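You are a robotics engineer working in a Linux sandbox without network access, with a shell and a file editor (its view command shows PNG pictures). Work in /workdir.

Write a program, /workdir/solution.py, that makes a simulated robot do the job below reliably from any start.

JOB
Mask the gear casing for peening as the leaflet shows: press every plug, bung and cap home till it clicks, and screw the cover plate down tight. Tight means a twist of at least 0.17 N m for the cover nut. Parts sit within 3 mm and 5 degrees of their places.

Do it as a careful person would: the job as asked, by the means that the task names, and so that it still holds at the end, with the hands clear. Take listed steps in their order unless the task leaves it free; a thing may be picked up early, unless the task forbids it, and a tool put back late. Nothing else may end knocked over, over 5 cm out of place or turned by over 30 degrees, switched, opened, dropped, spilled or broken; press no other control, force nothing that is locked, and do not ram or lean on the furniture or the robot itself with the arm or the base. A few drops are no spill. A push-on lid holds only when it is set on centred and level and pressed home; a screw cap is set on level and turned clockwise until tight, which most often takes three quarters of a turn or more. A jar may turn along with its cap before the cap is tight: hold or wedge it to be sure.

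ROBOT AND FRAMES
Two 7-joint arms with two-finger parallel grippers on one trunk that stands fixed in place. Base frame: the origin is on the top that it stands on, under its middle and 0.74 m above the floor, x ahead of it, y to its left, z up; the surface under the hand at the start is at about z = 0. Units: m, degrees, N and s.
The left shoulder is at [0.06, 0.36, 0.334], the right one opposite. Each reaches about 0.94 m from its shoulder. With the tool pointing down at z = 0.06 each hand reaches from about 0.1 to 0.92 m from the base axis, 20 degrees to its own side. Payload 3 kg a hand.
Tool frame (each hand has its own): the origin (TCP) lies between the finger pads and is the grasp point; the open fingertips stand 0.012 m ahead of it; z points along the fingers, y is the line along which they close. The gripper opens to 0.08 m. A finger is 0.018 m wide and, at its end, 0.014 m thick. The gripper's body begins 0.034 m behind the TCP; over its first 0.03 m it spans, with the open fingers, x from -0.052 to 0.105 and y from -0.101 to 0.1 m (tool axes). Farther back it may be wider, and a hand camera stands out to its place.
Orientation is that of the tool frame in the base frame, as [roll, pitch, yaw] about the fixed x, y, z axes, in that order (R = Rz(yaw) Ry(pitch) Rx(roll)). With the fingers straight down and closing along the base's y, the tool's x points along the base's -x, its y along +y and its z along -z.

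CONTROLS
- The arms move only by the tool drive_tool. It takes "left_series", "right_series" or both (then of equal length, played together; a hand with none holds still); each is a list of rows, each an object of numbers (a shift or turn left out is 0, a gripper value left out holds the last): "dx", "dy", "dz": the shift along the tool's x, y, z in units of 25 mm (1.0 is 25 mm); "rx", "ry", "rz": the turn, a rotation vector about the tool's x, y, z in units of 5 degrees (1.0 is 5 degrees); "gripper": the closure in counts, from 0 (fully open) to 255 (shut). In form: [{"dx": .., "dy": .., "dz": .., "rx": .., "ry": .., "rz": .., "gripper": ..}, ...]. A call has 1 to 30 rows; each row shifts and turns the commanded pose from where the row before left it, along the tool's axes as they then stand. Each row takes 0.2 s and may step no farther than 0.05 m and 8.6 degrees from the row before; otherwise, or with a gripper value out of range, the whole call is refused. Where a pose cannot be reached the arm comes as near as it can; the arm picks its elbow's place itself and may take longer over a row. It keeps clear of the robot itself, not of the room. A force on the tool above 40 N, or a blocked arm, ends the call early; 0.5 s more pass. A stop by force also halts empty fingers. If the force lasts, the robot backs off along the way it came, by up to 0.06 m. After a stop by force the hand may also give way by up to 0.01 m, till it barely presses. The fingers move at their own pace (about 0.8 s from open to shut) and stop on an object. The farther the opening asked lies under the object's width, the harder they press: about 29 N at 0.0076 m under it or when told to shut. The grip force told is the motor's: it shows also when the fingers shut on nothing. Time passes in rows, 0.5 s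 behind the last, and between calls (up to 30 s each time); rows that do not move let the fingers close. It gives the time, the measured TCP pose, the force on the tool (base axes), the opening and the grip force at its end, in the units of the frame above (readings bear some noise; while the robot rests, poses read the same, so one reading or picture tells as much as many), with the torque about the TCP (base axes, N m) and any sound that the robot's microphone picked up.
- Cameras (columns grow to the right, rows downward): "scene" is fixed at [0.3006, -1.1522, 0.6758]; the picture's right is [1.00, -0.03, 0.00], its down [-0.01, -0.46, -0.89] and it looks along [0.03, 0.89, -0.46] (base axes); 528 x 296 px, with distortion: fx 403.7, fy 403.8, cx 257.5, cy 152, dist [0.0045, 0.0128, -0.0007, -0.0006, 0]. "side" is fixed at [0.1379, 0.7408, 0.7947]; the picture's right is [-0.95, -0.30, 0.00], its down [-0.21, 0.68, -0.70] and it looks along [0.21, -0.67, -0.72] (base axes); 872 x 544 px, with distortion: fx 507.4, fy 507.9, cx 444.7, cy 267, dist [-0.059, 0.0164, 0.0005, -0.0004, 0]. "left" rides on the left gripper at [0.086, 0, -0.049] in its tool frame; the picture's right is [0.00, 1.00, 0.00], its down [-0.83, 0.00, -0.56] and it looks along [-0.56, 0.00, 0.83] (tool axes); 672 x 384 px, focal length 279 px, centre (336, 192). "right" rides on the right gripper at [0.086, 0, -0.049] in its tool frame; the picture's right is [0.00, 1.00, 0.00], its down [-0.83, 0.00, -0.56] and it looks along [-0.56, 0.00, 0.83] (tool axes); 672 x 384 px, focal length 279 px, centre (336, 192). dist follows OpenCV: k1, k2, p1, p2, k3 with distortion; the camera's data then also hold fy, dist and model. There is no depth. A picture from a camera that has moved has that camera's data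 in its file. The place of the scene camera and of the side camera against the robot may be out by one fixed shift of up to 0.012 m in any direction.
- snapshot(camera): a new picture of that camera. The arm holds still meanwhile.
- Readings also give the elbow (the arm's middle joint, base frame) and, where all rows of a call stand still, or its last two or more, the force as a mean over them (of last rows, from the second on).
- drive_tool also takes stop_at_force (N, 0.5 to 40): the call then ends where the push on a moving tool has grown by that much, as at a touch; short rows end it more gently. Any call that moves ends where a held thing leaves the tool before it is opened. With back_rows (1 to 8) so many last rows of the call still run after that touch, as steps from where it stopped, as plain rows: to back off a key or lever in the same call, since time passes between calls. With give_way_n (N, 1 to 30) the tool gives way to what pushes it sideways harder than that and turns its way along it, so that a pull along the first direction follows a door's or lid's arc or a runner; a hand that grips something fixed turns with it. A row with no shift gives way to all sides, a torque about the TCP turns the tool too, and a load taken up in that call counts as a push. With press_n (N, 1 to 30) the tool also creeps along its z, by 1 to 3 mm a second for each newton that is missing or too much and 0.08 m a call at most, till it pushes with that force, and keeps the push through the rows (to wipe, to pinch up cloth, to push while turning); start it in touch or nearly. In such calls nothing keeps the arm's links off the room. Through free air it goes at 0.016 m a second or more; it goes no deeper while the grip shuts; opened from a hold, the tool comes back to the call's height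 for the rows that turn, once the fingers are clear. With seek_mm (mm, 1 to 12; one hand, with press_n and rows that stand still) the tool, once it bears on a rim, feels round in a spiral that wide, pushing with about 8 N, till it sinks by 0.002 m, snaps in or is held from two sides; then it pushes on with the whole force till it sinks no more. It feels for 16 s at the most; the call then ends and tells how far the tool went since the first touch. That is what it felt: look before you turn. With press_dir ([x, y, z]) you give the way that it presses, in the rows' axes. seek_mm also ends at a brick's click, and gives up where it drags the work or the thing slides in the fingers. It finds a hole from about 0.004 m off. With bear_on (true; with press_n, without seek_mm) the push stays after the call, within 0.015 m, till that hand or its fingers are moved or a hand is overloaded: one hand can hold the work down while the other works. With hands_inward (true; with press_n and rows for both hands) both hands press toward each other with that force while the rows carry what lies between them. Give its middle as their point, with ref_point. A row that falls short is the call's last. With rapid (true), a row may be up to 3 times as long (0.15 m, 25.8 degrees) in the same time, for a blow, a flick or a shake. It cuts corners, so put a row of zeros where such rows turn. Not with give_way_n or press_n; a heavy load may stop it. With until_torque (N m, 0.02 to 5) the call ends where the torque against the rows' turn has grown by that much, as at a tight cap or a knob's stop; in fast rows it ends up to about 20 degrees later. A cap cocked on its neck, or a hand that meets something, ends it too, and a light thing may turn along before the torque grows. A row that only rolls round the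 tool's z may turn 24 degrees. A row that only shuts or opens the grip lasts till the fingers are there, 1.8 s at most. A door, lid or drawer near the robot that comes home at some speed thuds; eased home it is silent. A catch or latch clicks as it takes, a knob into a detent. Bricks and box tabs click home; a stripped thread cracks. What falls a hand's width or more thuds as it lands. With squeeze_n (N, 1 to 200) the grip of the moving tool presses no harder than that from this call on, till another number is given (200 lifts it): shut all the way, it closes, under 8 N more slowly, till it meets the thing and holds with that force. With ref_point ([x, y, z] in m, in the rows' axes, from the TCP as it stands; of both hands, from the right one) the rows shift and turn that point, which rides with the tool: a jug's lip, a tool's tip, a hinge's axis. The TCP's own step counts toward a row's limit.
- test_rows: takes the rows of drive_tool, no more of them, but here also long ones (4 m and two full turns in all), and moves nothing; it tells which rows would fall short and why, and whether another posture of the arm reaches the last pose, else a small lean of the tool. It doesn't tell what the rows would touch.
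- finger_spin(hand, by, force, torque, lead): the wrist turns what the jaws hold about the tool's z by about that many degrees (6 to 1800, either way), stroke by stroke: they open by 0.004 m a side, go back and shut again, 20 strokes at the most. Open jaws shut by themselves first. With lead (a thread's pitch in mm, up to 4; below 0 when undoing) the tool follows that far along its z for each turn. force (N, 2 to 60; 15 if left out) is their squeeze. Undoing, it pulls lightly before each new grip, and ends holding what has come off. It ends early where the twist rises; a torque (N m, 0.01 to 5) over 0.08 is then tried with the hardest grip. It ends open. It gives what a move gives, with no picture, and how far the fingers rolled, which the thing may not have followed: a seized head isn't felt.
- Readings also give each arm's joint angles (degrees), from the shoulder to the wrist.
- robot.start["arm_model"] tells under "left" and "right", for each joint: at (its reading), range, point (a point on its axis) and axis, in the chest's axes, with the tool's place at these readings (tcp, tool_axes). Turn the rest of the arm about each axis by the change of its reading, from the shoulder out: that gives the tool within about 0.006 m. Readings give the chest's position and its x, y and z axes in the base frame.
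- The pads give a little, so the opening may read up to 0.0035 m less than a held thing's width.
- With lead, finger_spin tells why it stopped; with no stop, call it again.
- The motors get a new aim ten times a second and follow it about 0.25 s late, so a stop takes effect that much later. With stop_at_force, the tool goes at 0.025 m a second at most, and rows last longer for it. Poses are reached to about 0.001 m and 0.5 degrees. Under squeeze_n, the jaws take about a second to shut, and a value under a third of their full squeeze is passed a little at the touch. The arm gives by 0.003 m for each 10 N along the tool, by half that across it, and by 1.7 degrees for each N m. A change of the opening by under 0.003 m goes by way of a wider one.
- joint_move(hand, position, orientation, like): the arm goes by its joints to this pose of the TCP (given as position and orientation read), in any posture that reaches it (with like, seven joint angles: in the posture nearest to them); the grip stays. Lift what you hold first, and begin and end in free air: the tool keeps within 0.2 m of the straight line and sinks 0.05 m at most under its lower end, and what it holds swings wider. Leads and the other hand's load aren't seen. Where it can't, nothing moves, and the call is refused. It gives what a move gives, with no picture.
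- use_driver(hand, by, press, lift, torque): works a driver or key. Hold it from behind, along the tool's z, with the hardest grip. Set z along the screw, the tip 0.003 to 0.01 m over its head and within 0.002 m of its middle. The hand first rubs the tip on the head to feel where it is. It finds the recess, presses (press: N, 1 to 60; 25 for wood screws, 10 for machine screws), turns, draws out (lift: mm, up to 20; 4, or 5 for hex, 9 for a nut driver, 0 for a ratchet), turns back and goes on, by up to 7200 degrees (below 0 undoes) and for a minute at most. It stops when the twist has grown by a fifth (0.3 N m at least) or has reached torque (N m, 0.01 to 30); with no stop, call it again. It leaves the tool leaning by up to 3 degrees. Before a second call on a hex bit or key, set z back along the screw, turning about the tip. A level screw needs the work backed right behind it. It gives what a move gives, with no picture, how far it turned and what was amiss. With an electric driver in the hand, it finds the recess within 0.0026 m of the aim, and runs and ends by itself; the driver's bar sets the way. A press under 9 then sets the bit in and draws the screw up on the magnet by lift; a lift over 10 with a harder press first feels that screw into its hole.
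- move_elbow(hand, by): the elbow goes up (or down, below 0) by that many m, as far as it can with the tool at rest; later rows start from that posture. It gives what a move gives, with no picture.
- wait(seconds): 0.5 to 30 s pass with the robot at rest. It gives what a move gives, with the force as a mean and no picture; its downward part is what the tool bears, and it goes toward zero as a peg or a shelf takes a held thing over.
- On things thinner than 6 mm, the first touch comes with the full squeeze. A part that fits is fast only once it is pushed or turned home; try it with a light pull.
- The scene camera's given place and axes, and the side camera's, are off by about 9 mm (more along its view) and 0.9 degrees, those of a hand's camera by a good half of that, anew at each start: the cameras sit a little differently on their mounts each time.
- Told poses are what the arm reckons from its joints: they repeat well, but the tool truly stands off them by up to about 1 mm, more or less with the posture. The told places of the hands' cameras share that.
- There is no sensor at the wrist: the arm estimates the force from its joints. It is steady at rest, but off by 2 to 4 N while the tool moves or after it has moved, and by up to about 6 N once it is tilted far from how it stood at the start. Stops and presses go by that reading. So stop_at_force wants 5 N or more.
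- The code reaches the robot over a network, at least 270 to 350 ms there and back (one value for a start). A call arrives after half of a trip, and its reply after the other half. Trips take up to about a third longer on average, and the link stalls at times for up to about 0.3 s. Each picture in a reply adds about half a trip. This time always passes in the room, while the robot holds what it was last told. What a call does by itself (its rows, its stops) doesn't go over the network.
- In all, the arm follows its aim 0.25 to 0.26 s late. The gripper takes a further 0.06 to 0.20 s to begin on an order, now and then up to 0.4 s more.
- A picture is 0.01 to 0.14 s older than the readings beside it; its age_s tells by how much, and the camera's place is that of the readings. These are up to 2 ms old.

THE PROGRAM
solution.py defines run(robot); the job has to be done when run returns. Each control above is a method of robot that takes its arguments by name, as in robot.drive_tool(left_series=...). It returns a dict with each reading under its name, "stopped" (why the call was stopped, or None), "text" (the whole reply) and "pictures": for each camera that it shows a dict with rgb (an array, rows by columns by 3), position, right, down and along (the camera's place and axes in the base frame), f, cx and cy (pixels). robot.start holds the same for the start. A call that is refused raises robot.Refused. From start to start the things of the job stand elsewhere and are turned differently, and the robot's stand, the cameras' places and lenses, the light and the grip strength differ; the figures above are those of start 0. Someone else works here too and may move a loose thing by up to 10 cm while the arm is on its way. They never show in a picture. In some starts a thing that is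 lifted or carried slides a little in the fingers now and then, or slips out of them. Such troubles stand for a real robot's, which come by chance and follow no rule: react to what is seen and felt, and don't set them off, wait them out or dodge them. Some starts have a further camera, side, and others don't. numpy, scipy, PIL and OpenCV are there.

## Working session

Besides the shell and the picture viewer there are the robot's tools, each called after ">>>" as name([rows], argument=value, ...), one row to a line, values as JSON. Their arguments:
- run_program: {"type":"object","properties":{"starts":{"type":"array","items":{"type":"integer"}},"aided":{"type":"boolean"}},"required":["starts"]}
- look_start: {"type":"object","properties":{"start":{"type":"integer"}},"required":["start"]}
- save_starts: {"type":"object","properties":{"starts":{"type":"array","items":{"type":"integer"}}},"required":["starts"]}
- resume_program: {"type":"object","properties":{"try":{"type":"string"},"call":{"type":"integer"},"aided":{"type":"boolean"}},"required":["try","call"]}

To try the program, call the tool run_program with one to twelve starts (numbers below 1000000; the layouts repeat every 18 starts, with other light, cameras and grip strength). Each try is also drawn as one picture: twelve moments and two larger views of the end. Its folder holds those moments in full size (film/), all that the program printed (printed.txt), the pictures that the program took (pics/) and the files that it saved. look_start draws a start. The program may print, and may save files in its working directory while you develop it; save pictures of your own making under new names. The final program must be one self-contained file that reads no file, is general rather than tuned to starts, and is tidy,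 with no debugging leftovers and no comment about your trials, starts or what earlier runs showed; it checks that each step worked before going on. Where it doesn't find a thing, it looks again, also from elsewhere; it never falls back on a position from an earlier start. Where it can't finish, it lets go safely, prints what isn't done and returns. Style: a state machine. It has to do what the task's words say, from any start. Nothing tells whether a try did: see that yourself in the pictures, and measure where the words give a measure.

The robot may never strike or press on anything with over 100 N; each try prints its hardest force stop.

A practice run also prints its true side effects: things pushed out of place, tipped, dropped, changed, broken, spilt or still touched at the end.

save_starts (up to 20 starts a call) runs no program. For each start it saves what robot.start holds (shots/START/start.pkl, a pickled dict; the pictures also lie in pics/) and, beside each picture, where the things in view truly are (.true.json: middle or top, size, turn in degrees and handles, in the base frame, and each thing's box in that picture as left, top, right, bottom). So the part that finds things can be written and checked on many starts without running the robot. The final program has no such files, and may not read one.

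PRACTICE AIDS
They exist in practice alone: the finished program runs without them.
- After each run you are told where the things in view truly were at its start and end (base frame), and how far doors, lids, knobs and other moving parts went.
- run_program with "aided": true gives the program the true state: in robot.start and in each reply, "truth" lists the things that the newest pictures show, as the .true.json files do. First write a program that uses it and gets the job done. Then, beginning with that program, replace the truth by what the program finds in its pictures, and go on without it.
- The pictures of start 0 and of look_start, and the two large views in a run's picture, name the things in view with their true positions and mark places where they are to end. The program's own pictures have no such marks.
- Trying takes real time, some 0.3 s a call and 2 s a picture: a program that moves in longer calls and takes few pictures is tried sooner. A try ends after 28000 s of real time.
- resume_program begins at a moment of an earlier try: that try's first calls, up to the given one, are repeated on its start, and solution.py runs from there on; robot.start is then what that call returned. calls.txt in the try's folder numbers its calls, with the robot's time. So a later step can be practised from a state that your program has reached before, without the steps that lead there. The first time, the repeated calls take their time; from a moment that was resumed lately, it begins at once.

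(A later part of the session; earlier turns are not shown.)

```bash
cd /workdir && cat src/d_camera.py src/e_shapes.py
```

```text
# ---------------------------------------------------------------- cameras

BENCH = np.array([[0.0, -0.80], [0.80, 0.95]])   # corners of the area that is searched
MAT_COLOUR = np.array([0.70, 1.0, 0.94])
# Hue from and to, and least saturation, once the picture is balanced on the mat.
COLOURS = {"red": (-15, 15, 0.45), "orange": (15, 31, 0.48), "gold": (31, 72, 0.40),
           "green": (95, 143, 0.36), "blue": (200, 240, 0.48)}
CELL = 2 * MM
BENCH_SHAPE = tuple(np.round((BENCH[1] - BENCH[0]) / CELL).astype(int))


def cell_to_xy(cell):
    return BENCH[0] + np.asarray(cell) * CELL


def within(point, radius):
    """The bench's cells that lie so near to a point."""
    rows, columns = np.ogrid[:BENCH_SHAPE[0], :BENCH_SHAPE[1]]
    row, column = (point[:2] - BENCH[0]) / CELL
    return np.hypot(rows - row, columns - column) * CELL < radius


def grown(mask, pixels):
    """A mask widened by so many pixels, or narrowed by a number below 0."""
    disc = cv2.getStructuringElement(cv2.MORPH_ELLIPSE, (2 * abs(pixels) + 1,) * 2)
    return (cv2.dilate if pixels > 0 else cv2.erode)(mask.astype(np.uint8), disc) > 0


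def mean_near(image, weight, blur):
    """The weighted mean of an image round each pixel."""
    weight = weight.astype(np.float32).reshape(weight.shape + (1,) * (image.ndim - 2))
    total = cv2.GaussianBlur(weight, (0, 0), blur).reshape(weight.shape)
    return cv2.GaussianBlur(image * weight, (0, 0), blur) / (total + 1e-6)


def without_specks(mask):
    """The mask with its small holes filled."""
    _, labels, stats, _ = cv2.connectedComponentsWithStats((~mask).astype(np.uint8), connectivity=4)
    return mask | (stats[:, cv2.CC_STAT_AREA] < 1200)[labels]


def with_glare(mask, rgb):
    """The mask with those burnt-out patches that it borders for a good part."""
    count, labels, stats, _ = cv2.connectedComponentsWithStats(grown(rgb.min(2) > 190, 1).view(np.uint8))
    around = cv2.dilate(labels.astype(np.float32), np.ones((3, 3), np.uint8)).astype(int) * (labels == 0)
    share = np.bincount(around[mask], minlength=count) / np.maximum(np.bincount(around.ravel(), minlength=count), 1)
    return mask | ((share > 0.25) & (stats[:, cv2.CC_STAT_AREA] < 5000))[labels] & (labels > 0)


def axes_of(picture):
    return Rotation.from_matrix(np.array([picture["right"], picture["down"], picture["along"]]).T).as_matrix()


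class Camera:
    """A hand camera; its mount in the tool frame is the told one until it is calibrated."""

    def __init__(self, hand, picture, tool):
        self.hand = hand
        self.told = self.mount = tool.inverse().then(Pose(np.array(picture["position"]), axes_of(picture)))
        self.f = picture["f"]
        self.balance = np.ones(3)
        self.centre = np.array([picture["cx"], picture["cy"]]) - 0.5

    def project(self, tool, points):
        """Pixels and depths of points."""
        local = tool.then(self.mount).local(points)
        depth = local[..., 2]
        return local[..., :2] / np.maximum(depth, 1e-3)[..., None] * self.f + self.centre, depth


class View:
    """A picture of a hand camera, with the hand's pose and opening and the balls that fill the robot."""

    def __init__(self, camera, tool, opening, rgb, robot):
        self.camera, self.tool, self.opening, self.rgb, self.robot = camera, tool, opening, rgb, robot
        self.shade = np.log(cv2.GaussianBlur(rgb.mean(2, dtype=np.float32), (0, 0), 0.6) + 25)
        self.mat, self.masks = self._segment()
        self._covers, self._blinds, self._clear = {}, {}, (None, None)

    @property
    def clear(self):
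        """A mask of where the robot is well out of the way."""
        if self._clear[0] is not self.camera.mount:
            self._clear = self.camera.mount, 1 - self.hidden(3 * MM)
        return self._clear[1]

    @cached_property
    def plate_shade(self):
        """Shades in which the mat counts as bright, so that the plate is dark on every ground."""
        red, green, _ = cv2.split(cv2.GaussianBlur(self.rgb * np.float32(self.camera.balance), (0, 0), 0.7))
        return np.log(green + 2.5 * np.maximum(green - red, 0) + 25)

    def black(self):
        """A mask of what is colourless and darker than the mat."""
        green = cv2.GaussianBlur(self.rgb[..., 1], (0, 0), 1.0)
        level = np.median(green[self.mat]) if self.mat.mean() > 0.02 else 100
        return (green < 0.92 * level) & ~self.mat & ~np.any(list(self.masks.values()), axis=0)

    def _segment(self):
        """Masks of the mat and of each colour of part."""
        rgb = cv2.GaussianBlur(self.rgb.astype(np.float32), (0, 0), 0.6)
        red, green, blue = cv2.split(rgb)
        teal = (green > 1.2 * red) & (blue > 1.05 * red) & (green > 0.9 * blue) & (green > 40)
        if teal.mean() > 0.08:
            self.camera.balance = MAT_COLOUR / np.median(rgb[teal] / green[teal, None], axis=0)
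        rgb *= self.camera.balance.astype(np.float32)
        hue, saturation, value = cv2.split(cv2.cvtColor(rgb / 255, cv2.COLOR_RGB2HSV))
        hue = (hue + 30) % 360 - 30
        hue[(self.rgb[..., 0] > 250) & (hue > 31) & (hue < 36)] = 30     # glare shifts orange
        saturation[(green > 230) & (hue > 45) & (saturation > 0.22)] = 1  # and pales brass
        masks = {name: (hue >= low) & (hue < high) & (saturation > least) & (value * saturation > 0.06)
                 for name, (low, high, least) in COLOURS.items()}
        for name in ("orange", "gold"):                 # these also form fringes round other parts
            masks[name] &= grown(grown(masks[name], -1), 2)
        masks["gold"] = without_specks(with_glare(masks["gold"], self.rgb))
        return (abs(hue - 168) < 22) & (saturation > 0.15) & (value > 0.08), masks

    def cover(self, colour):
        """How much of each pixel the colour covers, and the points of its outline."""
        if colour not in self._covers:
            mask, rgb = self.masks[colour], self.rgb.astype(np.float32)
            core, near = grown(mask, -1), grown(mask, 2)
            rgb -= 0.7 * rgb.mean(2, keepdims=True)
            back = mean_near(rgb, ~near + 1e-3 * ~mask, 2.0)
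            step = mean_near(rgb, core + 0.05 * mask, 1.0) - back
            share = ((rgb - back) * step).sum(2) / ((step ** 2).sum(2) + 1e-3)
            share = np.where(core, 1, np.clip(share, 0, 1) * near).astype(np.float32)
            points = []
            for way, (a, b) in zip(np.eye(2), ((share[:, :-1], share[:, 1:]), (share[:-1], share[1:]))):
                at = np.nonzero((a > 0.5) != (b > 0.5))
                points.append(np.c_[at[::-1]] + np.outer((0.5 - a[at]) / (b[at] - a[at]), way))
            self._covers[colour] = share.astype(np.float16), np.vstack(points)
        return self._covers[colour]

    def blind(self, colour, pixels):
        """Which of these pixels say nothing of a part of that colour."""
        if colour not in self._blinds:
            others = np.any([mask for name, mask in self.masks.items() if name != colour], axis=0)
            dark = grown(grown(self.rgb.max(2) < 24, -1), 2) & ~self.masks[colour]
            self._blinds[colour] = grown(others, 1) | dark | (self.hidden(MM) > 0)
        return map_coordinates(self._blinds[colour].view(np.uint8), pixels.T[::-1], order=0, cval=1) > 0

    @property
    def pose(self):
        return self.tool.then(self.camera.mount)

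    def project(self, points):
        return self.camera.project(self.tool, points)

    def rays(self, pixels):
        flat = (np.asarray(pixels) - self.camera.centre) / self.camera.f
        return unit(np.concatenate([flat, np.ones(flat.shape[:-1] + (1,))], -1) @ self.pose.R.T)

    def hidden(self, spare):
        """A mask of where the hand's own fingers and the rest of the robot show."""
        outlines = [self.tool.place([[x * (half + spare), side * (self.opening / 2 + y), z + spare]
                                     for z, half, inner, outer in piece
                                     for x in (-1, 1) for y in (inner - spare, outer + spare)])
                    for side in (-1, 1) for piece in zip(FINGER_SHAPE, FINGER_SHAPE[1:])]
        circle = turn(2, np.arange(0, 360, 30))[:, :2, 0]
        outlines += [ball[:3] + ball[3] * circle @ across(unit(ball[:3] - self.pose.p)) for ball in self.robot]
        mask = np.zeros(self.shade.shape, np.uint8)
        for pixels, depth in map(self.project, outlines):
            if depth.min() > 0.01:
                cv2.fillConvexPoly(mask, cv2.convexHull(np.round(pixels).astype(np.int32)), 1)
        return mask

    def hollow(self, point, reach):
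        """The darkest hole in the gold within reach of a point: how dark it is, and its pixel."""
        pixel, depth = self.project(point)
        scale = self.camera.f / max(depth, 0.02)
        size, half = 2 * int(4.8 * MM * scale) + 3, int(reach * scale) + 1
        window = (2 * (half + size) + 1,) * 2
        gold, shade = (cv2.getRectSubPix(image.astype(np.float32), window, np.rint(pixel).tolist())
                       for image in (self.masks["gold"], self.shade))
        shade = cv2.GaussianBlur(shade, (0, 0), 0.5 * MM * scale) * gold
        dark = cv2.morphologyEx(shade, cv2.MORPH_BLACKHAT, cv2.getStructuringElement(cv2.MORPH_ELLIPSE, (size, size)))
        dark *= gold
        offsets = np.moveaxis(np.indices(window)[::-1], 0, -1) - half - size
        peak = np.unravel_index((dark * (np.linalg.norm(offsets, axis=2) <= half)).argmax(), window)
        _, labels = cv2.connectedComponents((dark >= dark[peak] / 2).view(np.uint8))
        return dark[peak], np.rint(pixel) + offsets[labels == labels[peak]].mean(0)

    def from_above(self, image, z, outside=0.0):
        """An image of this view's size, redrawn on the bench's cells at that height."""
        cam, pose = self.camera, self.pose
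        lens = np.array([[cam.f, 0, cam.centre[0]], [0, cam.f, cam.centre[1]], [0, 0, 1]])
        cells = np.c_[[0, CELL, 0], [CELL, 0, 0], np.r_[BENCH[0], z] - pose.p]
        warp = lens @ pose.R.T @ cells
        plan = cv2.warpPerspective(np.asarray(image, np.float32), warp, BENCH_SHAPE[::-1],
                                   flags=cv2.INTER_LINEAR | cv2.WARP_INVERSE_MAP, borderValue=outside)
        rows, columns = np.ogrid[:BENCH_SHAPE[0], :BENCH_SHAPE[1]]
        plan[warp[2, 0] * columns + warp[2, 1] * rows + warp[2, 2] < 0.02] = outside
        return plan

    def shows(self, points):
        """Which points lie in the picture, clear of the robot."""
        pixels, depth = self.project(points)
        return (map_coordinates(self.clear, pixels.T[::-1], order=0) > 0) & (depth > 0.02)

    def edges(self, points, ways, reach, shade):
        """Where the shade turns from dark to bright near these points, going along their ways.

        Gives which points have such an edge, its pixels and its normals.
        """
        pixels, _ = self.project(points)
        tangent = unit(self.project(points + np.cross(UP, ways) * 0.1 * MM)[0] - pixels + 1e-9)
        normal = tangent[:, ::-1] * [-1, 1]
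        normal *= np.sign(((self.project(points + ways * MM)[0] - pixels) * normal).sum(1))[:, None]
        steps = np.arange(-reach, reach + 0.01, 0.25)
        line = pixels[:, None] + normal[:, None] * steps[:, None]
        rise = np.gradient(map_coordinates(shade, line.T[::-1], order=1, mode="nearest").T, axis=1)
        best = rise.argmax(1)
        found = self.shows(points) & (best > 0) & (best < len(steps) - 1) & (rise.max(1) > 0.015)
        return found, line[np.arange(len(best)), best][found], normal[found]


# ------------------------------------------ finding the casing, calibration

def open_edges(seats):
    """Edge points of all openings that are still open, and their ways outward."""
    outlines = [seat.outline() for seat in seats if not seat.filled]
    return tuple(np.vstack(column) for column in zip(*outlines, np.zeros((2, 0, 3))))


def contrast_pattern(points, ways, inside=2 * MM, outside=3 * MM):
    """Points on both sides of an outline, and weights that answer to a dark inside."""
    return (np.vstack([points - ways * inside, points + ways * outside]),
            np.repeat([-1.0, 1.0], len(points)) / len(points))


def search(maps, pattern, yaws, allowed=np.ones(BENCH_SHAPE, bool)):
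    """The pose on the bench at which a pattern answers best in one of the maps, and how well."""
    points, weights = pattern
    half = int(np.linalg.norm(points[:, :2], axis=1).max() / CELL) + 2
    column, row, width, height = cv2.boundingRect(allowed.view(np.uint8))
    corner = np.maximum([row - half, column - half], 0)
    window = np.s_[corner[0]:row + height + half, corner[1]:column + width + half]
    best, found = -np.inf, None
    for yaw in yaws:
        kernel = np.zeros((2 * half + 1,) * 2, np.float32)
        cells = np.round(points @ turn(2, yaw).T / CELL).astype(int) + half
        np.add.at(kernel, (cells[:, 0], cells[:, 1]), weights)
        for plan in maps:
            scores = cv2.filter2D(plan[window], -1, kernel, borderType=cv2.BORDER_CONSTANT) * allowed[window]
            cell = np.unravel_index(scores.argmax(), scores.shape)
            if scores[cell] > best:
                best, found = float(scores[cell]), flat_pose(*cell_to_xy(corner + cell), yaw)
    return found, best


def shade_map(view, z=HOLE_EDGE_Z, shade=None):
    """The view's shades on the bench's cells at that height; what it doesn't show is left even."""
    shown = view.from_above(view.clear, z)
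    shade = view.from_above(view.shade if shade is None else shade, z)
    return np.clip(shade - mean_near(shade, shown, 8), -0.4, 0.4) * (shown > 0.99)


def seeming_casing(view, seats, near, turns=(0,)):
    """Where the casing seems to be for a camera that isn't calibrated, and how well it fits there."""
    pattern, options = contrast_pattern(*open_edges(seats)), []
    for rise in np.arange(-28, 29, 7) * MM:
        pose, score = search([shade_map(view, HOLE_EDGE_Z + rise)], pattern,
                             heading(near.R[:, 0]) + np.array(turns), within(near.p, 0.05))
        options.append((pose.shifted(UP * rise), score))
    return max(options, key=lambda option: option[1])


def find_casing(views, seats):
    """The casing's rough pose, or None. Its large openings give the guesses, and all of them the proof."""
    large = [seat for seat in seats if seat.kind is PLATE or seat.hole > 10 * MM]
    pattern = contrast_pattern(*open_edges(large), 6 * MM, 6 * MM)
    guesses = sorted(((*search([shade_map(view)], pattern, range(-180, 180, 6)), view) for view in views),
                     key=lambda guess: -guess[1])
    pose, score = max((seeming_casing(view, seats, pose, range(-6, 7, 2)) for pose, _, view in guesses[:4]),
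                      key=lambda option: option[1])
    return pose.shifted(-UP * pose.p[2]) if score > 0.22 else None


def casing_shift(view, seats, casing):
    """By how much the casing seems shifted in a close view; that takes up the arm's own error there."""
    points, ways = open_edges(seats)
    points, ways = casing.place(points), ways @ casing.R.T
    covered = grown(np.any(list(view.masks.values()), axis=0), 3).view(np.uint8)
    steep = unit(view.pose.p - points)[:, 2] > 0.62
    chosen = steep & (map_coordinates(covered, view.project(points)[0].T[::-1], order=0) == 0)
    points, ways, shift = points[chosen], ways[chosen], np.zeros(3)
    for reach in (5, 3, 2) if len(points) else ():
        found, pixels, normal = view.edges(points + shift, ways, reach, view.shade)

        def misfit(values):
            moved, _ = view.project(points[found] + np.r_[values, 0] * MM)
            return np.r_[((moved - pixels) * normal).sum(1), values]

        shift[:2] = least_squares(misfit, shift[:2] / MM, loss="cauchy", f_scale=0.7).x * MM
    return shift


def calibrate(views, seats, casing):
    """Fits the cameras' mounts and the casing's pose to the edges of its openings.

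    Gives the pose and the median misfit in pixels.
    """
    cameras = list({view.camera.hand: view.camera for view in views}.values())
    points, ways = open_edges(seats)
    guesses = {}
    for view in views:
        guess, score = seeming_casing(view, seats, casing)
        if score > 0.15:
            guesses[view] = guess

    def apply(values):
        for camera, change in zip(cameras, values[3:].reshape(-1, 6)):
            camera.mount = camera.told.then(
                Pose(change[:3] * MM, from_rotvec(np.radians(change[3:] / 10))))
        return flat_pose(values[0] * MM, values[1] * MM, values[2])

    def misfit(values, seen):
        placed = apply(values).place(points)
        return np.concatenate([((view.project(placed[found])[0] - pixels) * normal).sum(1)
                               for view, (found, pixels, normal) in seen.items()] + [values[3:] * 0.1])

    values = np.r_[casing.p[:2] / MM, heading(casing.R[:, 0]), np.zeros(6 * len(cameras))]
    for reach in (5, 4, 3, 2, 2):
        seen = {view: view.edges(guess.place(points), ways @ guess.R.T, reach, view.shade)
                for view, guess in guesses.items()}
        fit = least_squares(misfit, values, args=(seen,), loss="soft_l1", f_scale=0.5, max_nfev=30)
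        values = fit.x
        guesses = dict.fromkeys(guesses, apply(values))
    return apply(values), float(np.median(abs(fit.fun)))


# ------------------------------------------------ fitting parts to pictures

HELD_SWINGS = np.array([0, -15, 15, -30, 30, -50, 50])


@dataclass
class Sight:
    """Rays that graze a part's outline, with how far each may be off and how much it counts.

    A ray into the bore of the part's end comes twice, with a normal for each way that it may be off.
    """
    eyes: np.ndarray
    rays: np.ndarray
    normals: np.ndarray
    errors: np.ndarray
    weights: np.ndarray

    @staticmethod
    def of(view, pixels, point, bore=None):
        """Each view's outline counts as eight rays, however many it has."""
        rays = view.rays(pixels[::len(pixels) // 160 + 1])
        normals, weights = np.zeros_like(rays), np.full(len(rays), 8 / max(len(rays), 30))
        if bore is not None:
            ray = view.rays(bore)
            rays, normals, weights = np.vstack([rays, ray, ray]), np.vstack([normals, *across(ray)]), np.r_[weights, 4, 4]
        error = 3.2 * MM * np.linalg.norm(point - view.pose.p)
        return Sight(np.tile(view.pose.p, (len(rays), 1)), rays, normals, np.full(len(rays), error), weights)

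    @staticmethod
    def joined(sights):
        return Sight(*(np.concatenate(column) for column in zip(*(vars(s).values() for s in sights))))

    def only(self, chosen):
        return Sight(*(column[chosen] for column in vars(self).values()))

    @property
    def bores(self):
        return self.normals.any(1)

    def misses(self, kind, middles, axes):
        """By how much each ray is off, for one pose of a round part or many."""
        ends = -np.sign(axes @ self.rays.T) * (axes @ self.normals.T) * kind.length / 2
        return np.where(self.bores, middles @ self.normals.T + ends - (self.eyes * self.normals).sum(1),
                        misses(kind, middles, axes, self.eyes, self.rays))

    def doubt(self, kind, middles, axes):
        """What the rays into the bore take off each pose's score."""
        off = abs(self.misses(kind, middles, axes)[:, self.bores])
        return np.minimum(off / (3 * MM), 1).sum(1) / max(off.shape[1], 2) * 0.25


@dataclass(eq=False)
class Part:
    """A part, by the pose of its middle, and the sights that this pose rests on."""
    kind: Kind
    pose: Pose
    sights: list = field(default_factory=list)
    examined: bool = False   # it was looked at closely from two sides
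    proof: float = 0.0       # how surely a cap's open end is where the pose has it

    @property
    def axis(self):
        return self.pose.R[:, 2]

    @property
    def tilt(self):
        return angle_between(self.axis, UP)

    def skin(self):
        return self.pose.place(skin_of(self.kind))

    def misses(self, view, pixels):
        rays = view.rays(pixels)
        return misses(self.kind, self.pose.p, self.axis, np.broadcast_to(view.pose.p, rays.shape), rays)


def pose_along(middle, axis):
    return Pose(np.array(middle), np.column_stack([*across(axis), axis]))


def box_skin(low, high, spacing):
    """Points on the faces of a box."""
    lines = [np.linspace(a, b, int(np.ceil((b - a) / spacing)) + 1) for a, b in zip(low, high)]
    points = np.stack(np.meshgrid(*lines), -1).reshape(-1, 3)
    return points[((points == low) | (points == high)).any(1)]


@lru_cache
def skin_of(kind):
    """Points on a part's surface, from its middle."""
    if kind is PLATE:
        return box_skin(-PLATE_HALF, PLATE_HALF, MM)
    circles = [(radius, z) for low, high, radius in kind.rings
               for z in np.linspace(low, high, int((high - low) / MM) + 2)]
    circles += [(r, z) for low, high, radius in kind.rings
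                for r in np.arange(MM / 2, radius, MM) for z in (low, high)]
    return np.vstack([turn(2, np.linspace(0, 360, int(7 * r / MM) + 2))[:, :, 0] * r
                      + [0, 0, z - kind.length / 2] for r, z in circles])


def lowest_of(kind, axes):
    """How far under its middle a round part reaches."""
    up = axes[..., 2:]
    ends = np.r_[kind.rings[:, 0], kind.rings[:, 1]] - kind.length / 2
    return (np.tile(kind.rings[:, 2], 2) * np.sqrt(np.maximum(1 - up ** 2, 0)) - ends * up).max(-1)


def misses(kind, middles, axes, eyes, rays):
    """By how much each ray misses a round part, for one pose or many; below 0 where it hits."""
    cos = axes @ rays.T
    sin = np.sqrt(np.maximum(1 - cos ** 2, 1e-10))
    side = abs(axes @ np.cross(rays, eyes).T - np.cross(middles, axes) @ rays.T) / sin + 1e-7
    along = (axes @ eyes.T - (axes * middles).sum(-1, keepdims=True)
             - cos * ((eyes * rays).sum(1) - middles @ rays.T)) / sin
    nearest = np.inf
    for low, high, radius in kind.rings:
        minor = np.maximum(radius * abs(cos), MM)
        straight = np.maximum((high - low) / 2 * sin + radius * abs(cos) - minor, 0)
        beyond = np.maximum(abs(along - (low + high - kind.length) / 2 * sin) - straight, 0) / minor
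        size = np.sqrt((side / radius) ** 2 + beyond ** 2)
        slope = np.sqrt((side / radius ** 2) ** 2 + (beyond / minor) ** 2)
        nearest = np.minimum(nearest, size * (size - 1) / slope)
    return nearest


def fit_round(kind, middles, axes, sight, prior, slack=(8, 6, 4, 3, 2, 1.5, 1.5, 1.5, 1.5)):
    """Moves each of several poses of a round part till its outline lies on the sight's rays.

    The prior gives further misfits for poses; slack is what counts as an outlier in each round.
    """
    for allowed in slack:
        first = unit(np.cross(axes, [0.31, 0.53, 0.79]))
        shifts, leans = np.zeros((2, 6) + axes.shape)
        shifts[1:4] = np.eye(3)[:, None] * MM
        leans[4:] = np.array([first, np.cross(axes, first)]) / 15
        moved = middles + 0.05 * shifts, unit(axes + 0.05 * leans)
        outline = sight.misses(kind, *moved) / sight.errors
        beliefs = prior(*moved)
        weights = np.c_[sight.weights / (1 + (outline[0] / allowed) ** 2) ** 2,
                        1 / (1 + (beliefs[0] / 3) ** 2)]
        misfit = np.concatenate([outline, beliefs], -1)
        slopes = ((misfit[1:] - misfit[0]) / 0.05).transpose(1, 0, 2)
        weighted = slopes * weights[:, None]
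        step = -np.linalg.solve(weighted @ slopes.transpose(0, 2, 1) + 0.02 * np.eye(5),
                                weighted @ misfit[0, :, :, None])[..., 0]
        step /= np.maximum(1, abs(step).max(1, keepdims=True) / 5)
        middles = middles + np.einsum("hk,khi->hi", step, shifts[1:])
        axes = unit(axes + np.einsum("hk,khi->hi", step, leans[1:]))
    return middles, axes


def squared(held, kind):
    """A part's pose in the tool frame once the pads have centred it and, unless they hold it
    by its ends, turned it square to them."""
    held = leaned(held, held.p * [1, 0, 1], unit(held.R[:, 2] * [1, abs(held.R[1, 2]) > 0.85, 1]))
    if kind is PLATE:
        width = np.array([0, np.sign(held.R[1, 0]), 0])
        held.R = np.column_stack([width, np.cross(held.R[:, 2], width), held.R[:, 2]])
    return held


def fit_held(kind, pose, tool, sight):
    """Fits of a round part between the fingers, from that pose on and from poses swung about the pads' middle.

    The pads keep it centred and square to them.
    """
    swings = tool.R @ turn(1, HELD_SWINGS) @ tool.R.T
    starts, upward = swings @ (pose.p - tool.p) + tool.p, swings @ pose.R[:, 2]

    def prior(middles, axes):
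        return np.concatenate([(middles - starts) @ tool.R / (np.array([0.6, 0.2, 1.5]) * MM),
                               (axes - upward) @ tool.R / [0.04, 0.015, 0.04]], -1)

    return fit_round(kind, starts, upward, sight, prior, (20, 16, 12, 8, 6, 4, 3, 2, 2))


def resting_axes(kind):
    """The ways in which a round part may rest: upright first."""
    lying = [turn(2, np.arange(0, 360, 45)) @ turn(1, tilt)[:, 2] for tilt in kind.lying]
    return np.vstack([UP, *lying, -UP])


def plate_edges(pose, eye):
    """Points on the plate's outline as it shows from there, and the ways outward."""
    ways = np.repeat([[1, 0, 0], [-1, 0, 0], [0, 1, 0], [0, -1, 0]], 12, axis=0)
    points = (ways + ways[:, [1, 0, 2]] * np.tile(np.linspace(-0.88, 0.88, 12), 4)[:, None]) * PLATE_HALF
    faces_eye = ((pose.local(eye) - points) * ways).sum(1) > 0
    points[:, 2] = np.where(faces_eye, -PLATE_HALF[2], PLATE_HALF[2])
    return points, ways


def fit_plate(views, pose, spread, reaches=(5, 3, 2)):
    """Fits the plate to its edges; spread is how far it may move, in mm and degrees about its axes.

    Gives its pose and the share of its outline that was found there.
    """
    start, values = pose, np.zeros(6)

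    def moved(change):
        return start.then(Pose(change[:3] * MM, from_rotvec(np.radians(change[3:]))))

    def misfit(change, seen):
        return np.concatenate([((view.project(moved(change).place(points))[0] - pixels) * normal).sum(1)
                               for view, points, pixels, normal in seen] + [change / spread])

    for reach in reaches:
        seen, shown = [], 0
        for view in views:
            points, ways = plate_edges(pose, view.pose.p)
            scale = view.camera.f * MM / np.linalg.norm(pose.p - view.pose.p)
            found, pixels, normal = view.edges(pose.place(points), ways @ pose.R.T,
                                               reach * max(scale, 0.8), view.plate_shade)
            seen.append((view, points[found], pixels, normal))
            shown += view.shows(pose.place(points)).sum()
        fit = least_squares(misfit, values, args=(seen,), loss="soft_l1", f_scale=0.5, max_nfev=20)
        values, pose = fit.x, moved(fit.x)
    return pose, (abs(fit.fun[:-6]) < 1.2).sum() / max(shown, 16)
```

```bash
cd /workdir && cat debug.py dev.py t7.py t30.py lg.sh ed.py; ls runs | tail -20
```

```text
# ======================= development harness (not part of the final program)
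import pickle as _pickle, time as _time, traceback as _tb
np.set_printoptions(suppress=True, precision=1, linewidth=200)
_L = []
_VIEWS = []
_JOB = []
def _log(*a):
    _L.append(' '.join(str(x) for x in a))
def _flush():
    open('log.txt', 'w').write('\n'.join(_L) + '\n')
    _pickle.dump(_VIEWS, open('views.pkl', 'wb'))
_print = print
def print(*a):
    t = _JOB[0].rig.readings['t'] if _JOB else 0
    _log('PRINT', *a); _print(f'[{t:.0f}]', *[str(x)[:160] for x in a])
_call = Rig.call
_N = [0]
def _mm(v): return np.array(v) * 1000
def _TGT(self, h, k, control):
    return np.array(k['position']) if control == 'joint_move' else self.aims[h].p if control != 'drive_tool' else reduce(Pose.then, map(step_of, k[h + '_series']), self.aims[h]).p
def _wrapcall(self, control, **k):
    h = k.get('hand') or k.get('camera') or ('left' if 'left_series' in k else 'right' if 'right_series' in k else None)
    try:
        r = _call(self, control, **k)
    except Halted as e:
        _log('   REFUSED', control, h, str(e)[:300]); raise
    _N[0] += 1
    if self.readings['t'] > (260 if _STOP else 2400): _print('WATCHDOG'); raise SystemError
    R = self.readings
    if control == 'snapshot':
        _VIEWS.append(dict(n=_N[0], hand=h, state=_JOB[1], picture={a: b for a, b in r['pictures'][h].items() if a != 'rgb'},
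                           readings={a: b for a, b in R.items() if a not in ('pictures', 'arm_model', 'text')}, part=_JOB[0].part and _JOB[0].part.kind.name, before=_JOB[0].held and (_JOB[0].held.p, _JOB[0].held.R)))
        _log(f'  {_N[0]} snapshot {h}')
    elif control != 'wait':
        extra = [l.replace('; the commanded pose is now the measured one', '').replace('stopped in row', 'STOP').replace(' hand)', ')').replace('tool went since the first touch', 'went')[:150] for l in r['text'].split('\n') if l and not l.startswith(('left_', 'right_', 'chest', 't:', 'left joints', 'right joints', 'stops so far'))]
        opts = {a: (round(b, 2) if isinstance(b, float) else b) for a, b in k.items() if a not in ('hand', 'position', 'orientation', 'like', 'left_series', 'right_series', 'press_dir')}
        n = len(k.get(h + '_series', [])) if h else 0
        drift = ''
        if control == 'joint_move': drift = 'd%.0f' % abs(np.array(k['like']) - R[h + '_joint angles']).max()
        _log(f"  {_N[0]} t{R['t']:.1f} {control[:5]}{n or ''} {h[0]}", _mm(R[h + '_position']), 'q', np.round(R[h + '_joint angles']).astype(int), drift,
             'F', np.array(R[h + '_ft_force']), 'g%.1f/%.0f' % (R[h + '_gripper_width'] * 1000, R[h + '_gripper_force']), 'e', _mm(R[h + '_position'] - _TGT(self, h, k, control)), opts or '', *extra)
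    return r
Rig.call = _wrapcall
def _wrapstate(name):
    f = getattr(Job, name)
    def g(self):
        _JOB[:] = [self, name]
        if name in _STOP: raise SystemError
        _log(name.upper(), self.part.kind.name if self.part and name not in ('choose', 'search') else '')
        t = _time.process_time(); s = f(self)
        if name in ('survey', 'search', 'examine'):
            _log('  casing', _mm(self.room.casing.p), round(heading(self.room.casing.R[:, 0]), 2))
            for p in self.room.loose:
                if name != 'examine' or np.linalg.norm(p.pose.p - self.part.pose.p) < 0.11:
                    _log('   ', p.kind.name, _mm(p.pose.p), 't%.0f n%d' % (p.tilt, len(p.sights)), '%.1f' % p.proof if p.proof else '')
        if name == 'survey':
            _pickle.dump(dict(casing=(self.room.casing.p, self.room.casing.R), mounts={h: (c.mount.p, c.mount.R) for h, c in self.rig.cameras.items()}), open('cal.pkl', 'wb'))
        if name in ('choose', 'approach') and self.plan and s in (State.APPROACH, State.GRIP):
            pl = self.plan; gr = pl.part.pose.inverse().then(pl.pick.tool)
            _log('  plan', pl.hand, pl.part.kind.name, _mm(pl.part.pose.p), 't%.0f' % pl.part.tilt, '->', _mm(pl.target.p), 'cost %.1f %.1f %.1f' % (pl.cost, pl.pick.cost, pl.place.cost),
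                 'th%.0f o%.1f z%.1f w%.0f' % (angle_between(-gr.R[:, 2], UP), np.hypot(*gr.p[:2]) * 1000, (gr.p[2] + pl.part.kind.length / 2) * 1000, (pl.pick.opening - pl.part.kind.width) * 1000), 'cpu %.1f' % (_time.process_time() - t))
        if name in ('grip', 'carry') and self.held is not None:
            _log('  held', _mm(self.held.p), 'lean %.1f %.1f' % (np.degrees(np.arctan2(self.held.R[0, 2], -self.held.R[2, 2])), np.degrees(self.held.R[1, 2])), 'shift' if name == 'carry' else '', _mm(self.shift) if name == 'carry' and self.plan.seat else '')
            if name == 'carry': _VIEWS[-1]['held'] = (self.part.kind.name, self.held.p, self.held.R)
        if name in ('grip', 'carry', 'set', 'release', 'press', 'tighten', 'approach') and self.rig.readings.get('truth'):
            T = self.rig.readings['truth']; T = T['things'] if isinstance(T, dict) else T
            tool = self.rig.tool(self.hand)
            c = [x for x in T if x['name'] == self.part.kind.name]
            if c:
                x = min(c, key=lambda x: np.linalg.norm(np.array(x['centre']) - (tool.p if self.held is not None else self.part.pose.p if name in ('approach', 'grip') else self.plan.target.p)))
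                _log('    TRUE', _mm(x['centre']), 'tilt', x.get('tilt'), 'tool', _mm(tool.local(x['centre'])) if self.held is not None else '', 'est', _mm(self.part.pose.p) if name == 'approach' else '')
        return s
    setattr(Job, name, g)
for _s in State:
    if _s is not State.DONE: _wrapstate(_s.name.lower())
def _spy(owner, name, fmt):
    f = getattr(owner, name) if owner else globals()[name]
    def g(*a, **k):
        r = f(*a, **k); _log('   ', name, fmt(a, r)); return r
    if owner: setattr(owner, name, g)
    else: globals()[name] = g
_spy(Job, 'stroke', lambda a, r: (round(r), a[2]))
_spy(None, 'calibrate', lambda a, r: r[1])
_spy(Room, 'in_hand', lambda a, r: r is not None)
_spy(Room, 'shows_at', lambda a, r: (a[2].name, r))
def run(robot):
    try:
        _pickle.dump({a: b for a, b in dict(robot.start).items() if a != 'truth'}, open('start.pkl', 'wb'))
        Job(robot).run()
    except SystemError:
        pass
    except Exception:
        _log(_tb.format_exc()); _print(_tb.format_exc()[-900:])
    finally:
        _flush()
        try:
            job = _JOB[0]; T = job.rig.readings.get('truth') or []; T = T['things'] if isinstance(T, dict) else T
            if T: _print('tilts', ' '.join('%s:%s' % (x['name'].replace(' ', '')[:7], x.get('tilt')) for x in T if (x.get('tilt') or 0) > 1))
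        except Exception:
            pass
import glob,pickle,json,sys,time
_src=''.join(open(f).read() for f in sorted(glob.glob('/workdir/src/*.py')))
open('/workdir/v/all_src.py','w').write(_src)
exec(compile(_src,'/workdir/v/all_src.py','exec'))
from mont import mont
np.set_printoptions(suppress=True,precision=2,linewidth=170)
def tool_of(d,h): return Pose(np.array(d[h+'_position']),Rotation.from_euler('xyz',d[h+'_orientation'],degrees=True).as_matrix())
import PIL.Image,os
class FakeRobot:
    class Refused(Exception): pass
    def __init__(s,n): s.start=pickle.load(open(f'/workdir/shots/{n%18}/start.pkl','rb'))
def load(run,cal=True):
    """rig, views (with .rec), casing"""
    d=f'/workdir/runs/{run}';n=int(run.split('start')[1]); robot=FakeRobot(n)
    if os.path.exists(d+'/start.pkl'): robot.start=pickle.load(open(d+'/start.pkl','rb'))
    rig=Rig(robot);V=[];casing=None
    files=sorted(f for f in glob.glob(d+'/pics/*.png') if not os.path.basename(f).startswith('000'))
    recs=pickle.load(open(d+'/views.pkl','rb'))
    assert len(files)==len(recs),(len(files),len(recs))
    if cal and os.path.exists(d+'/cal.pkl'):
        c=pickle.load(open(d+'/cal.pkl','rb'));casing=Pose(*c['casing'])
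        for h in HANDS: rig.cameras[h].mount=Pose(*c['mounts'][h])
    class Lazy(list):
        def __getitem__(s,i):
            if isinstance(i,slice): return [s[j] for j in range(len(s))[i]]
            v=list.__getitem__(s,i)
            if isinstance(v,tuple):
                f,r=v; rig.readings.update(r['readings'])
                v=rig.view(r['hand'],dict(r['picture'],rgb=np.array(PIL.Image.open(f).convert('RGB'))));v.rec=r;s[i]=v
            return v
        def __iter__(s): return (s[i] for i in range(len(s)))
    V=Lazy(zip(files,recs));V.recs=recs
    V.first=[rig.view(h,robot.start['pictures'][h]) for h in HANDS]
    return rig,V,casing
def outline_on(rgb,mask,col=(255,0,255),s=1):
    a=cv2.resize(rgb,None,fx=s,fy=s,interpolation=cv2.INTER_CUBIC) if s!=1 else rgb.copy()
    m=cv2.resize(mask.astype(np.float32),None,fx=s,fy=s,interpolation=cv2.INTER_LINEAR)>0.5
    cs,_=cv2.findContours(m.astype(np.uint8),cv2.RETR_LIST,cv2.CHAIN_APPROX_NONE); cv2.drawContours(a,cs,-1,col,1); return a
def bgr(a): return np.ascontiguousarray(a[...,::-1])
def truth(s):
    T={}
    for f in glob.glob(f'/workdir/shots/{s}/pics/*.true.json'):
        for t in json.load(open(f))['things']: T[(t['name'],tuple(t['centre']))]=t
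    return list(T.values())
KIND={k.name:k for k in KINDS}
def rect(v,z,x0,x1,y0,y1,k=2,origin=(0,0),grid=20):
    X,Y=np.meshgrid(np.arange(x0,x1,1/k),np.arange(y0,y1,1/k),indexing='ij')
    px,d=v.project(np.stack([X/1000+origin[0],Y/1000+origin[1],X*0+z/1000],-1))
    a=cv2.remap(bgr(v.rgb),px[...,0].astype(np.float32),px[...,1].astype(np.float32),cv2.INTER_CUBIC)
    for x in range(-1000,1000,grid):
        if x0<=x<x1: a[int((x-x0)*k),::4]=(255,0,255); cv2.putText(a,str(x),(0,int((x-x0)*k)),0,0.35,(0,255,255))
        if y0<=x<y1: a[::4,int((x-y0)*k)]=(255,0,255); cv2.putText(a,str(x),(int((x-y0)*k),10),0,0.3,(0,255,255))
    return a
def compare(room,s):
    T=truth(s);used=set();out=[]
    for t in T:
        c=[(np.linalg.norm(p.pose.p-t['centre']),i) for i,p in enumerate(room.loose) if p.kind.name==t['name']]
        d,i=min(c) if c else (1,None)
        if d>0.02: out.append(f"MISS {t['name']} {t['centre']} t{t['tilt']}"); continue
        used.add(i);p=room.loose[i];e=(p.pose.p-t['centre'])*1000
        if d>0.0035 or abs(p.tilt-t['tilt'])>6: out.append(f"{t['name']} {t['centre']} e{np.round(e,1)} t{t['tilt']}/{p.tilt:.0f} n{len(p.sights)}")
    for i,p in enumerate(room.loose):
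        if i not in used: out.append(f"extra {p.kind.name} {np.round(p.pose.p*1000)} t{p.tilt:.0f} n{len(p.sights)}")
    return out
def hpic(room,h=None):
    h=room.heights() if h is None else h
    return cv2.applyColorMap(np.uint8(np.clip(np.sqrt(np.maximum(h,0)/0.2),0,1)*255),cv2.COLORMAP_TURBO)
SURVEYS={0:'012_start0',**{s:f'017_start{s}' for s in range(1,6)},**{s:f'018_start{s}' for s in range(6,18)}}
def surveyed(s):
    rig,V,casing=load(SURVEYS[s]); vs=V[-14:]
    vs.sort(key=lambda v:v.tool.p[2]>0.25); vs=vs[:6]+V.first+vs[6:]
    room=Room();room.casing=casing;ok=room.furnish(vs);room.surveyed=True
    room.detect(vs);room.detect_plate(vs)
    return rig,room,vs,ok
from dev import *
class FakeRig:
    def __init__(s,n):
        st=pickle.load(open(f'shots/{n}/start.pkl','rb'))
        s.arms={h:Arm(h,st['arm_model'][h],np.array(st['chest position'])) for h in HANDS}
        s.joints={h:PARKED for h in HANDS}
def job_of(s):
    d=pickle.load(open(f'v/room{s}.pkl','rb'))
    import dev; dev.Rig=lambda r:r
    J=Job(FakeRig(s))
    r=J.room; r.casing=Pose(*d['casing']); r.ground=d['ground'].astype(np.float32); r.barred=d['barred']; r.surveyed=True
    r.floor=cv2.morphologyEx(r.ground, cv2.MORPH_OPEN, np.ones((27, 27), np.uint8))
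    r.loose=[Part(KIND[n],Pose(p,R),[0]*k,False,pr) for n,p,R,k,pr in d['parts']]
    for p in r.loose:
        if p.kind is PLATE: p.pose=flat_pose(*p.pose.p[:2],heading(p.pose.R[:,0]),0.009 if p.pose.p[2]>0.007 else 0.005)
    if s==12 and sum(p.kind is NUT for p in r.loose)<2: r.loose.append(Part(NUT,flat_pose(.235,-.37,0,.0114),[0,0]))
    return J
def one(s):
    cv2.setNumThreads(1)
    J=job_of(s); r=J.room; out=[]; T=time.time(); worst=0
    while True:
        t=time.time(); st=J.choose(); dt=time.time()-t; worst=max(worst,dt)
        if st is State.EXAMINE:
            J.part.examined=True
            h,ps=J.space.viewpoints(J.part.pose.p,J.rig.joints)
            if not ps: out.append(f'   NO VIEW {J.part.kind.name} {np.round(J.part.pose.p*1000)}')
        elif st is State.SEARCH: J.searches=99
        elif st is State.TIGHTEN: J.plan.seat.done=True
        elif st is State.APPROACH:
            pl=J.plan;p=pl.part;g=p.pose.inverse().then(pl.pick.tool)
            rt=[J.space.route(pl.hand,a,b,PARKED) for a,b in((J.rig.joints[pl.hand],pl.pick.above),(pl.pick.above,pl.place.above))]
            line=f"   {p.kind.name:11s} {np.round(p.pose.p*1000)} t{p.tilt:3.0f} {pl.hand[0]} {'' if pl.seat else 'RELAY '+str(np.round(pl.target.p*1000))+' t%.0f'%angle_between(pl.target.R[:,2],UP)} c{pl.cost:.1f} {pl.pick.cost:.1f} {pl.place.cost:.1f} th{angle_between(-g.R[:,2],UP):.0f} o{np.hypot(*g.p[:2])*1000:.1f} z{(g.p[2]+p.kind.length/2)*1000:.1f} w{(pl.pick.opening-p.kind.width)*1000:.0f} lean{angle_between(-pl.pick.tool.R[:,2],UP):.0f} roll{np.degrees(pl.pick.tool.R[2,1]):.0f} skew{np.degrees(np.arcsin(g.R[2,1])):.0f} {[x and len(x) for x in rt]} {dt:.1f}s"
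            if ALL or not pl.seat or pl.cost>7 or None in rt or dt>12 or pl.pick.opening-p.kind.width<9*MM: out.append(line)
            r.loose.remove(p); J.hand=pl.hand; J.searches=0
            if pl.seat: r.fitted.append(Part(p.kind,pl.target)); pl.seat.filled=True; pl.seat.done=p.kind is not NUT
            else: r.loose.append(Part(p.kind,pl.target,[0,0],True))
            J.rig.joints={h:pl.place.above if h==pl.hand else PARKED for h in HANDS}
        elif st is not State.CHOOSE: break
    left=[f'{p.kind.name} {np.round(p.pose.p*1000)} t{p.tilt:.0f}' for p in r.loose]
    return '\n'.join([f'start {s} {time.time()-T:.0f}s worst {worst:.0f}s done {sum(x.done for x in r.seats)} LEFT {left}']+out)
ALL=os.environ.get('ALL')
if __name__=='__main__':
    from multiprocessing import Pool
    for o in Pool(2).imap(one,[int(a) for a in sys.argv[1:]] or range(18)): print(o,flush=True)
from dev import *
def draw(v,kind,pose,S=3):
    px,_=v.project(pose.p); c=np.rint(px).astype(int)
    yy,xx=np.indices(v.shade.shape); P=np.c_[xx.ravel(),yy.ravel()].astype(float)
    m=(Part(kind,pose).misses(v,P)<0).reshape(v.shade.shape)
    a=outline_on(bgr(v.rgb),m,s=S)
    x0,y0=336-75,384-190
    return a[y0*S:(y0+190)*S,x0*S:(x0+150)*S]
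if __name__=='__main__':
    ims=[]
    for s,ns in ((18,(240,244,268,272)),):
        rig,V,casing=load(f'019_start{s}')
        for n in ns:
            i=[r['n'] for r in V.recs].index(n); v=V[i]; k,p,R=v.rec['held']
            ims.append(draw(v,KIND[k],v.tool.then(Pose(p,R))))
    cv2.imwrite('v/a.png',np.hstack(ims))
#!/bin/bash
# lg.sh run from_t to_t
python3 - "$@" <<'P'
import sys,re
t=0;a,b=float(sys.argv[2]),float(sys.argv[3]);skip=False
for l in open(f'/workdir/runs/{sys.argv[1]}/log.txt'):
    m=re.match(r'\s+\d+ t([\d.]+)',l)
    if m: t=float(m.group(1))
    if a<=t<=b:
        if re.match(r'\s+\d+ snapshot',l) and len(sys.argv)<5: continue
        l=re.sub(r' e \[[^\]]*\]','',l.rstrip())
        for x,y in (('the force on the tool changed by as much as was asked','FSTOP'),("; the commanded pose now lies on the row's",''),('stop_at_force','saf'),('the force on the tool passed its limit at','LIMIT'),('(the readings are from after the stop)',''),('until_torque','ut'),('the torque grew by the amount asked','TQ')): l=l.replace(x,y)
        print(re.sub(r'\s+',' ',l).replace('[ ','[')[:190])
P
def sub(f,a,b,n=1):
    f='/workdir/src/'+f
    s=open(f).read(); assert a in s,(f,a); open(f,'w').write(s.replace(a,b,n))
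def cut(f,a,z,b):
    """replace from start of a up to start of z"""
    f='/workdir/src/'+f
    s=open(f).read(); i=s.index(a); j=len(s) if z is None else s.index(z,i); open(f,'w').write(s[:i]+b+s[j:])
019_start26
019_start27
019_start28
019_start29
020_start27
021_start29
022_start29
023_start29
024_start30
024_start31
024_start32
024_start33
024_start34
024_start35
024_start36
024_start37
024_start38
024_start39
024_start40
024_start41
```

```bash
cd /workdir && cat runs/024_start41/printed.txt | head -70; grep -n "PRINT\|plan " runs/024_start41/log.txt | cut -c1-170 | head -60
```

```text
[138] The cover plate has left the fingers.
[234] The cover plate has shifted in the fingers.
[468] The cover nut doesn't lie as planned.
[556] The cover nut has left the fingers.
[1036] Halted in carry: stopped in row 3 (left hand): the arm was blocked; the commanded pose is now the measured one
[1038] Halted in carry: stopped in row 2 (left hand): the arm was blocked (arm near the robot's body); the commanded pose is now the measured one
[1040] Halted in carry: stopped in row 2 (left hand): the arm was blocked (arm near the robot's body); the commanded pose is now the measured one
[1049] The wide plug didn't go onto its seat.
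[1052] Halted in carry: stopped in row 2 (left hand): the arm was blocked (arm near the robot's body); the commanded pose is now the measured one
[1054] Halted in carry: stopped in row 2 (left hand): the arm was blocked (arm near the robot's body); the commanded pose is now the measured one
[1058] The wide plug has shifted in the fingers.
[1094] The wide plug didn't go onto its seat.
[1122] The wide plug didn't go onto its seat.
[1124] Halted in replan: there is no place to put the part down
[1124] Halted in replan: there is no place to put the part down
[1124] Halted in replan: there is no place to put the part down
[1124] Halted in replan: there is no place to put the part down
[1124] Halted in replan: there is no place to put the part down
[1124] Halted in replan: there is no place to put the part down
[1124] Halted in replan: there is no place to put the part down
[1124] Halted in replan: there is no place to put the part down
[1124] Halted in replan: there is no place to put the part down
[1124] Halted in replan: there is no place to put the part down
[1124] Halted in replan: there is no place to put the part down
[1124] Halted in replan: there is no place to put the part down
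[1124] Halted in replan: there is no place to put the part down
[1124] Halted in replan: there is no place to put the part down
[1124] Halted in replan: there is no place to put the part down
[1124] Halted in replan: there is no place to put the part down
[1124] Halted in replan: there is no place to put the part down
[1124] Halted in replan: there is no place to put the part down
[1124] Halted in replan: there is no place to put the part down
[1124] Halted in replan: there is no place to put the part down
[1124] Halted in replan: there is no place to put the part down
[1169] Not done: cover nut, wide plug, stud cap, stud cap, stud cap, stud cap, small plug, small plug, small plug, small plug, small plug, small plug.
tilts smallpl:107 smallpl:96 wideplu:32 covernu:180
56:  plan left cover plate [ 304.7 -117.     8.6] t0 -> [339.8  76.8  67. ] cost 4.0 1.1 1.2 th0 o0.0 z13.6 w14 cpu 0.6
61:  plan left cover plate [ 304.5 -117.4    8.3] t0 -> [339.8  76.8  67. ] cost 4.3 0.9 1.2 th0 o0.0 z15.1 w14 cpu 0.5
67:PRINT The cover plate has left the fingers.
111:  plan left cover plate [ 275.5 -117.1   10.2] t0 -> [580.  430.    5.5] cost 3.9 2.8 0.9 th0 o0.0 z17.5 w18 cpu 2.6
118:  plan left cover plate [ 274.4 -116.9   10.7] t0 -> [580.  430.    5.5] cost 2.8 1.4 0.7 th7 o2.8 z16.5 w22 cpu 2.7
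133:PRINT The cover plate has shifted in the fingers.
155:  plan left cover plate [580.3 431.7   3.7] t0 -> [339.8  76.8  67. ] cost 4.3 0.8 1.3 th0 o0.0 z15.1 w18 cpu 0.3
160:  plan left cover plate [580.4 431.4   3.7] t1 -> [339.8  76.8  67. ] cost 4.1 0.7 1.2 th0 o0.0 z15.1 w18 cpu 0.4
203:  plan left cover nut [502.2  66.3   7.2] t1 -> [374.3  76.9  79.4] cost 5.1 2.9 0.3 th7 o0.0 z15.4 w8 cpu 1.7
208:  plan left cover nut [502.2  66.2   7.3] t2 -> [374.3  76.9  79.4] cost 3.4 1.1 0.3 th7 o0.0 z16.9 w10 cpu 0.5
300:  plan right cover nut [ 394.4 -301.9    7.5] t1 -> [305.3  76.8  79.4] cost 3.2 0.9 0.2 th28 o0.0 z16.9 w14 cpu 3.2
305:PRINT The cover nut doesn't lie as planned.
356:  plan left cover nut [ 394.5 -302.     7.2] t1 -> [305.3  76.8  79.4] cost 3.7 0.7 1.7 th0 o0.0 z15.4 w18 cpu 1.3
361:  plan left cover nut [ 394.3 -301.9    7.2] t1 -> [305.3  76.8  79.4] cost 3.2 0.6 0.7 th7 o0.0 z15.4 w18 cpu 1.2
367:PRINT The cover nut has left the fingers.
421:  plan left stud cap [ 294.5 -249.4   14.7] t1 -> [580.  430.   11.5] cost 1.4 0.5 0.9 th1 o0.0 z19.2 w19 cpu 32.9
426:  plan left stud cap [ 294.5 -249.4   14.6] t0 -> [580.  430.   11.5] cost 1.3 0.4 0.8 th0 o0.0 z19.2 w19 cpu 11.8
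506:  plan right small bung [ 443.9 -196.    19.8] t0 -> [339.7 156.3  68.5] cost 3.4 1.8 0.6 th0 o0.0 z28.7 w18 cpu 1.2
513:  plan right small bung [ 444.  -196.1   20. ] t0 -> [339.7 156.3  68.5] cost 2.6 1.4 0.2 th0 o0.0 z28.7 w18 cpu 0.3
544:  plan right large bung [165.4   5.6  16.4] t0 -> [339.6 236.3  68.5] cost 3.5 2.4 0.1 th0 o0.0 z28.7 w18 cpu 0.6
549:  plan right large bung [165.2   5.7  16.2] t1 -> [339.6 236.3  68.5] cost 3.3 2.1 0.2 th0 o0.0 z28.7 w18 cpu 0.2
590:  plan left wide plug [481.  497.2  16.3] t1 -> [362.5 296.4  68.5] cost 3.1 0.4 0.8 th21 o0.0 z31.7 w18 cpu 2.2
595:  plan left wide plug [481.3 496.9  16. ] t1 -> [362.5 296.4  68.5] cost 2.8 0.3 0.7 th21 o0.0 z31.7 w18 cpu 0.7
626:  plan left wide plug [471.  351.6  10.4] t102 -> [550.  540.   11.5] cost 7.1 2.1 0.5 th97 o2.5 z3.2 w24 cpu 9.0
631:  plan left wide plug [471.1 351.4  10.3] t101 -> [550.  540.   11.5] cost 6.7 2.0 0.3 th96 o2.5 z3.2 w24 cpu 6.6
658:  plan left wide plug [549.1 539.6  10.2] t101 -> [316.5 296.3  68.5] cost 10.9 4.0 2.3 th56 o9.0 z33.2 w8 cpu 0.2
663:  plan left wide plug [549.  539.7  10.2] t101 -> [316.5 296.3  68.5] cost 12.1 1.3 6.3 th56 o10.5 z30.2 w18 cpu 0.3
680:PRINT Halted in carry: stopped in row 3 (left hand): the arm was blocked; the commanded pose is now the measured one
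686:PRINT Halted in carry: stopped in row 2 (left hand): the arm was blocked (arm near the robot's body); the commanded pose is now the measured one
692:PRINT Halted in carry: stopped in row 2 (left hand): the arm was blocked (arm near the robot's body); the commanded pose is now the measured one
706:PRINT The wide plug didn't go onto its seat.
712:PRINT Halted in carry: stopped in row 2 (left hand): the arm was blocked (arm near the robot's body); the commanded pose is now the measured one
718:PRINT Halted in carry: stopped in row 2 (left hand): the arm was blocked (arm near the robot's body); the commanded pose is now the measured one
727:PRINT The wide plug has shifted in the fingers.
746:PRINT The wide plug didn't go onto its seat.
761:PRINT The wide plug didn't go onto its seat.
765:PRINT Halted in replan: there is no place to put the part down
768:PRINT Halted in replan: there is no place to put the part down
771:PRINT Halted in replan: there is no place to put the part down
774:PRINT Halted in replan: there is no place to put the part down
777:PRINT Halted in replan: there is no place to put the part down
780:PRINT Halted in replan: there is no place to put the part down
783:PRINT Halted in replan: there is no place to put the part down
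786:PRINT Halted in replan: there is no place to put the part down
789:PRINT Halted in replan: there is no place to put the part down
792:PRINT Halted in replan: there is no place to put the part down
795:PRINT Halted in replan: there is no place to put the part down
798:PRINT Halted in replan: there is no place to put the part down
801:PRINT Halted in replan: there is no place to put the part down
804:PRINT Halted in replan: there is no place to put the part down
807:PRINT Halted in replan: there is no place to put the part down
810:PRINT Halted in replan: there is no place to put the part down
813:PRINT Halted in replan: there is no place to put the part down
816:PRINT Halted in replan: there is no place to put the part down
819:PRINT Halted in replan: there is no place to put the part down
822:PRINT Halted in replan: there is no place to put the part down
825:PRINT Halted in replan: there is no place to put the part down
831:PRINT Not done: cover nut, wide plug, stud cap, stud cap, stud cap, stud cap, small plug, small plug, small plug, small plug, small plug, small plug.
```

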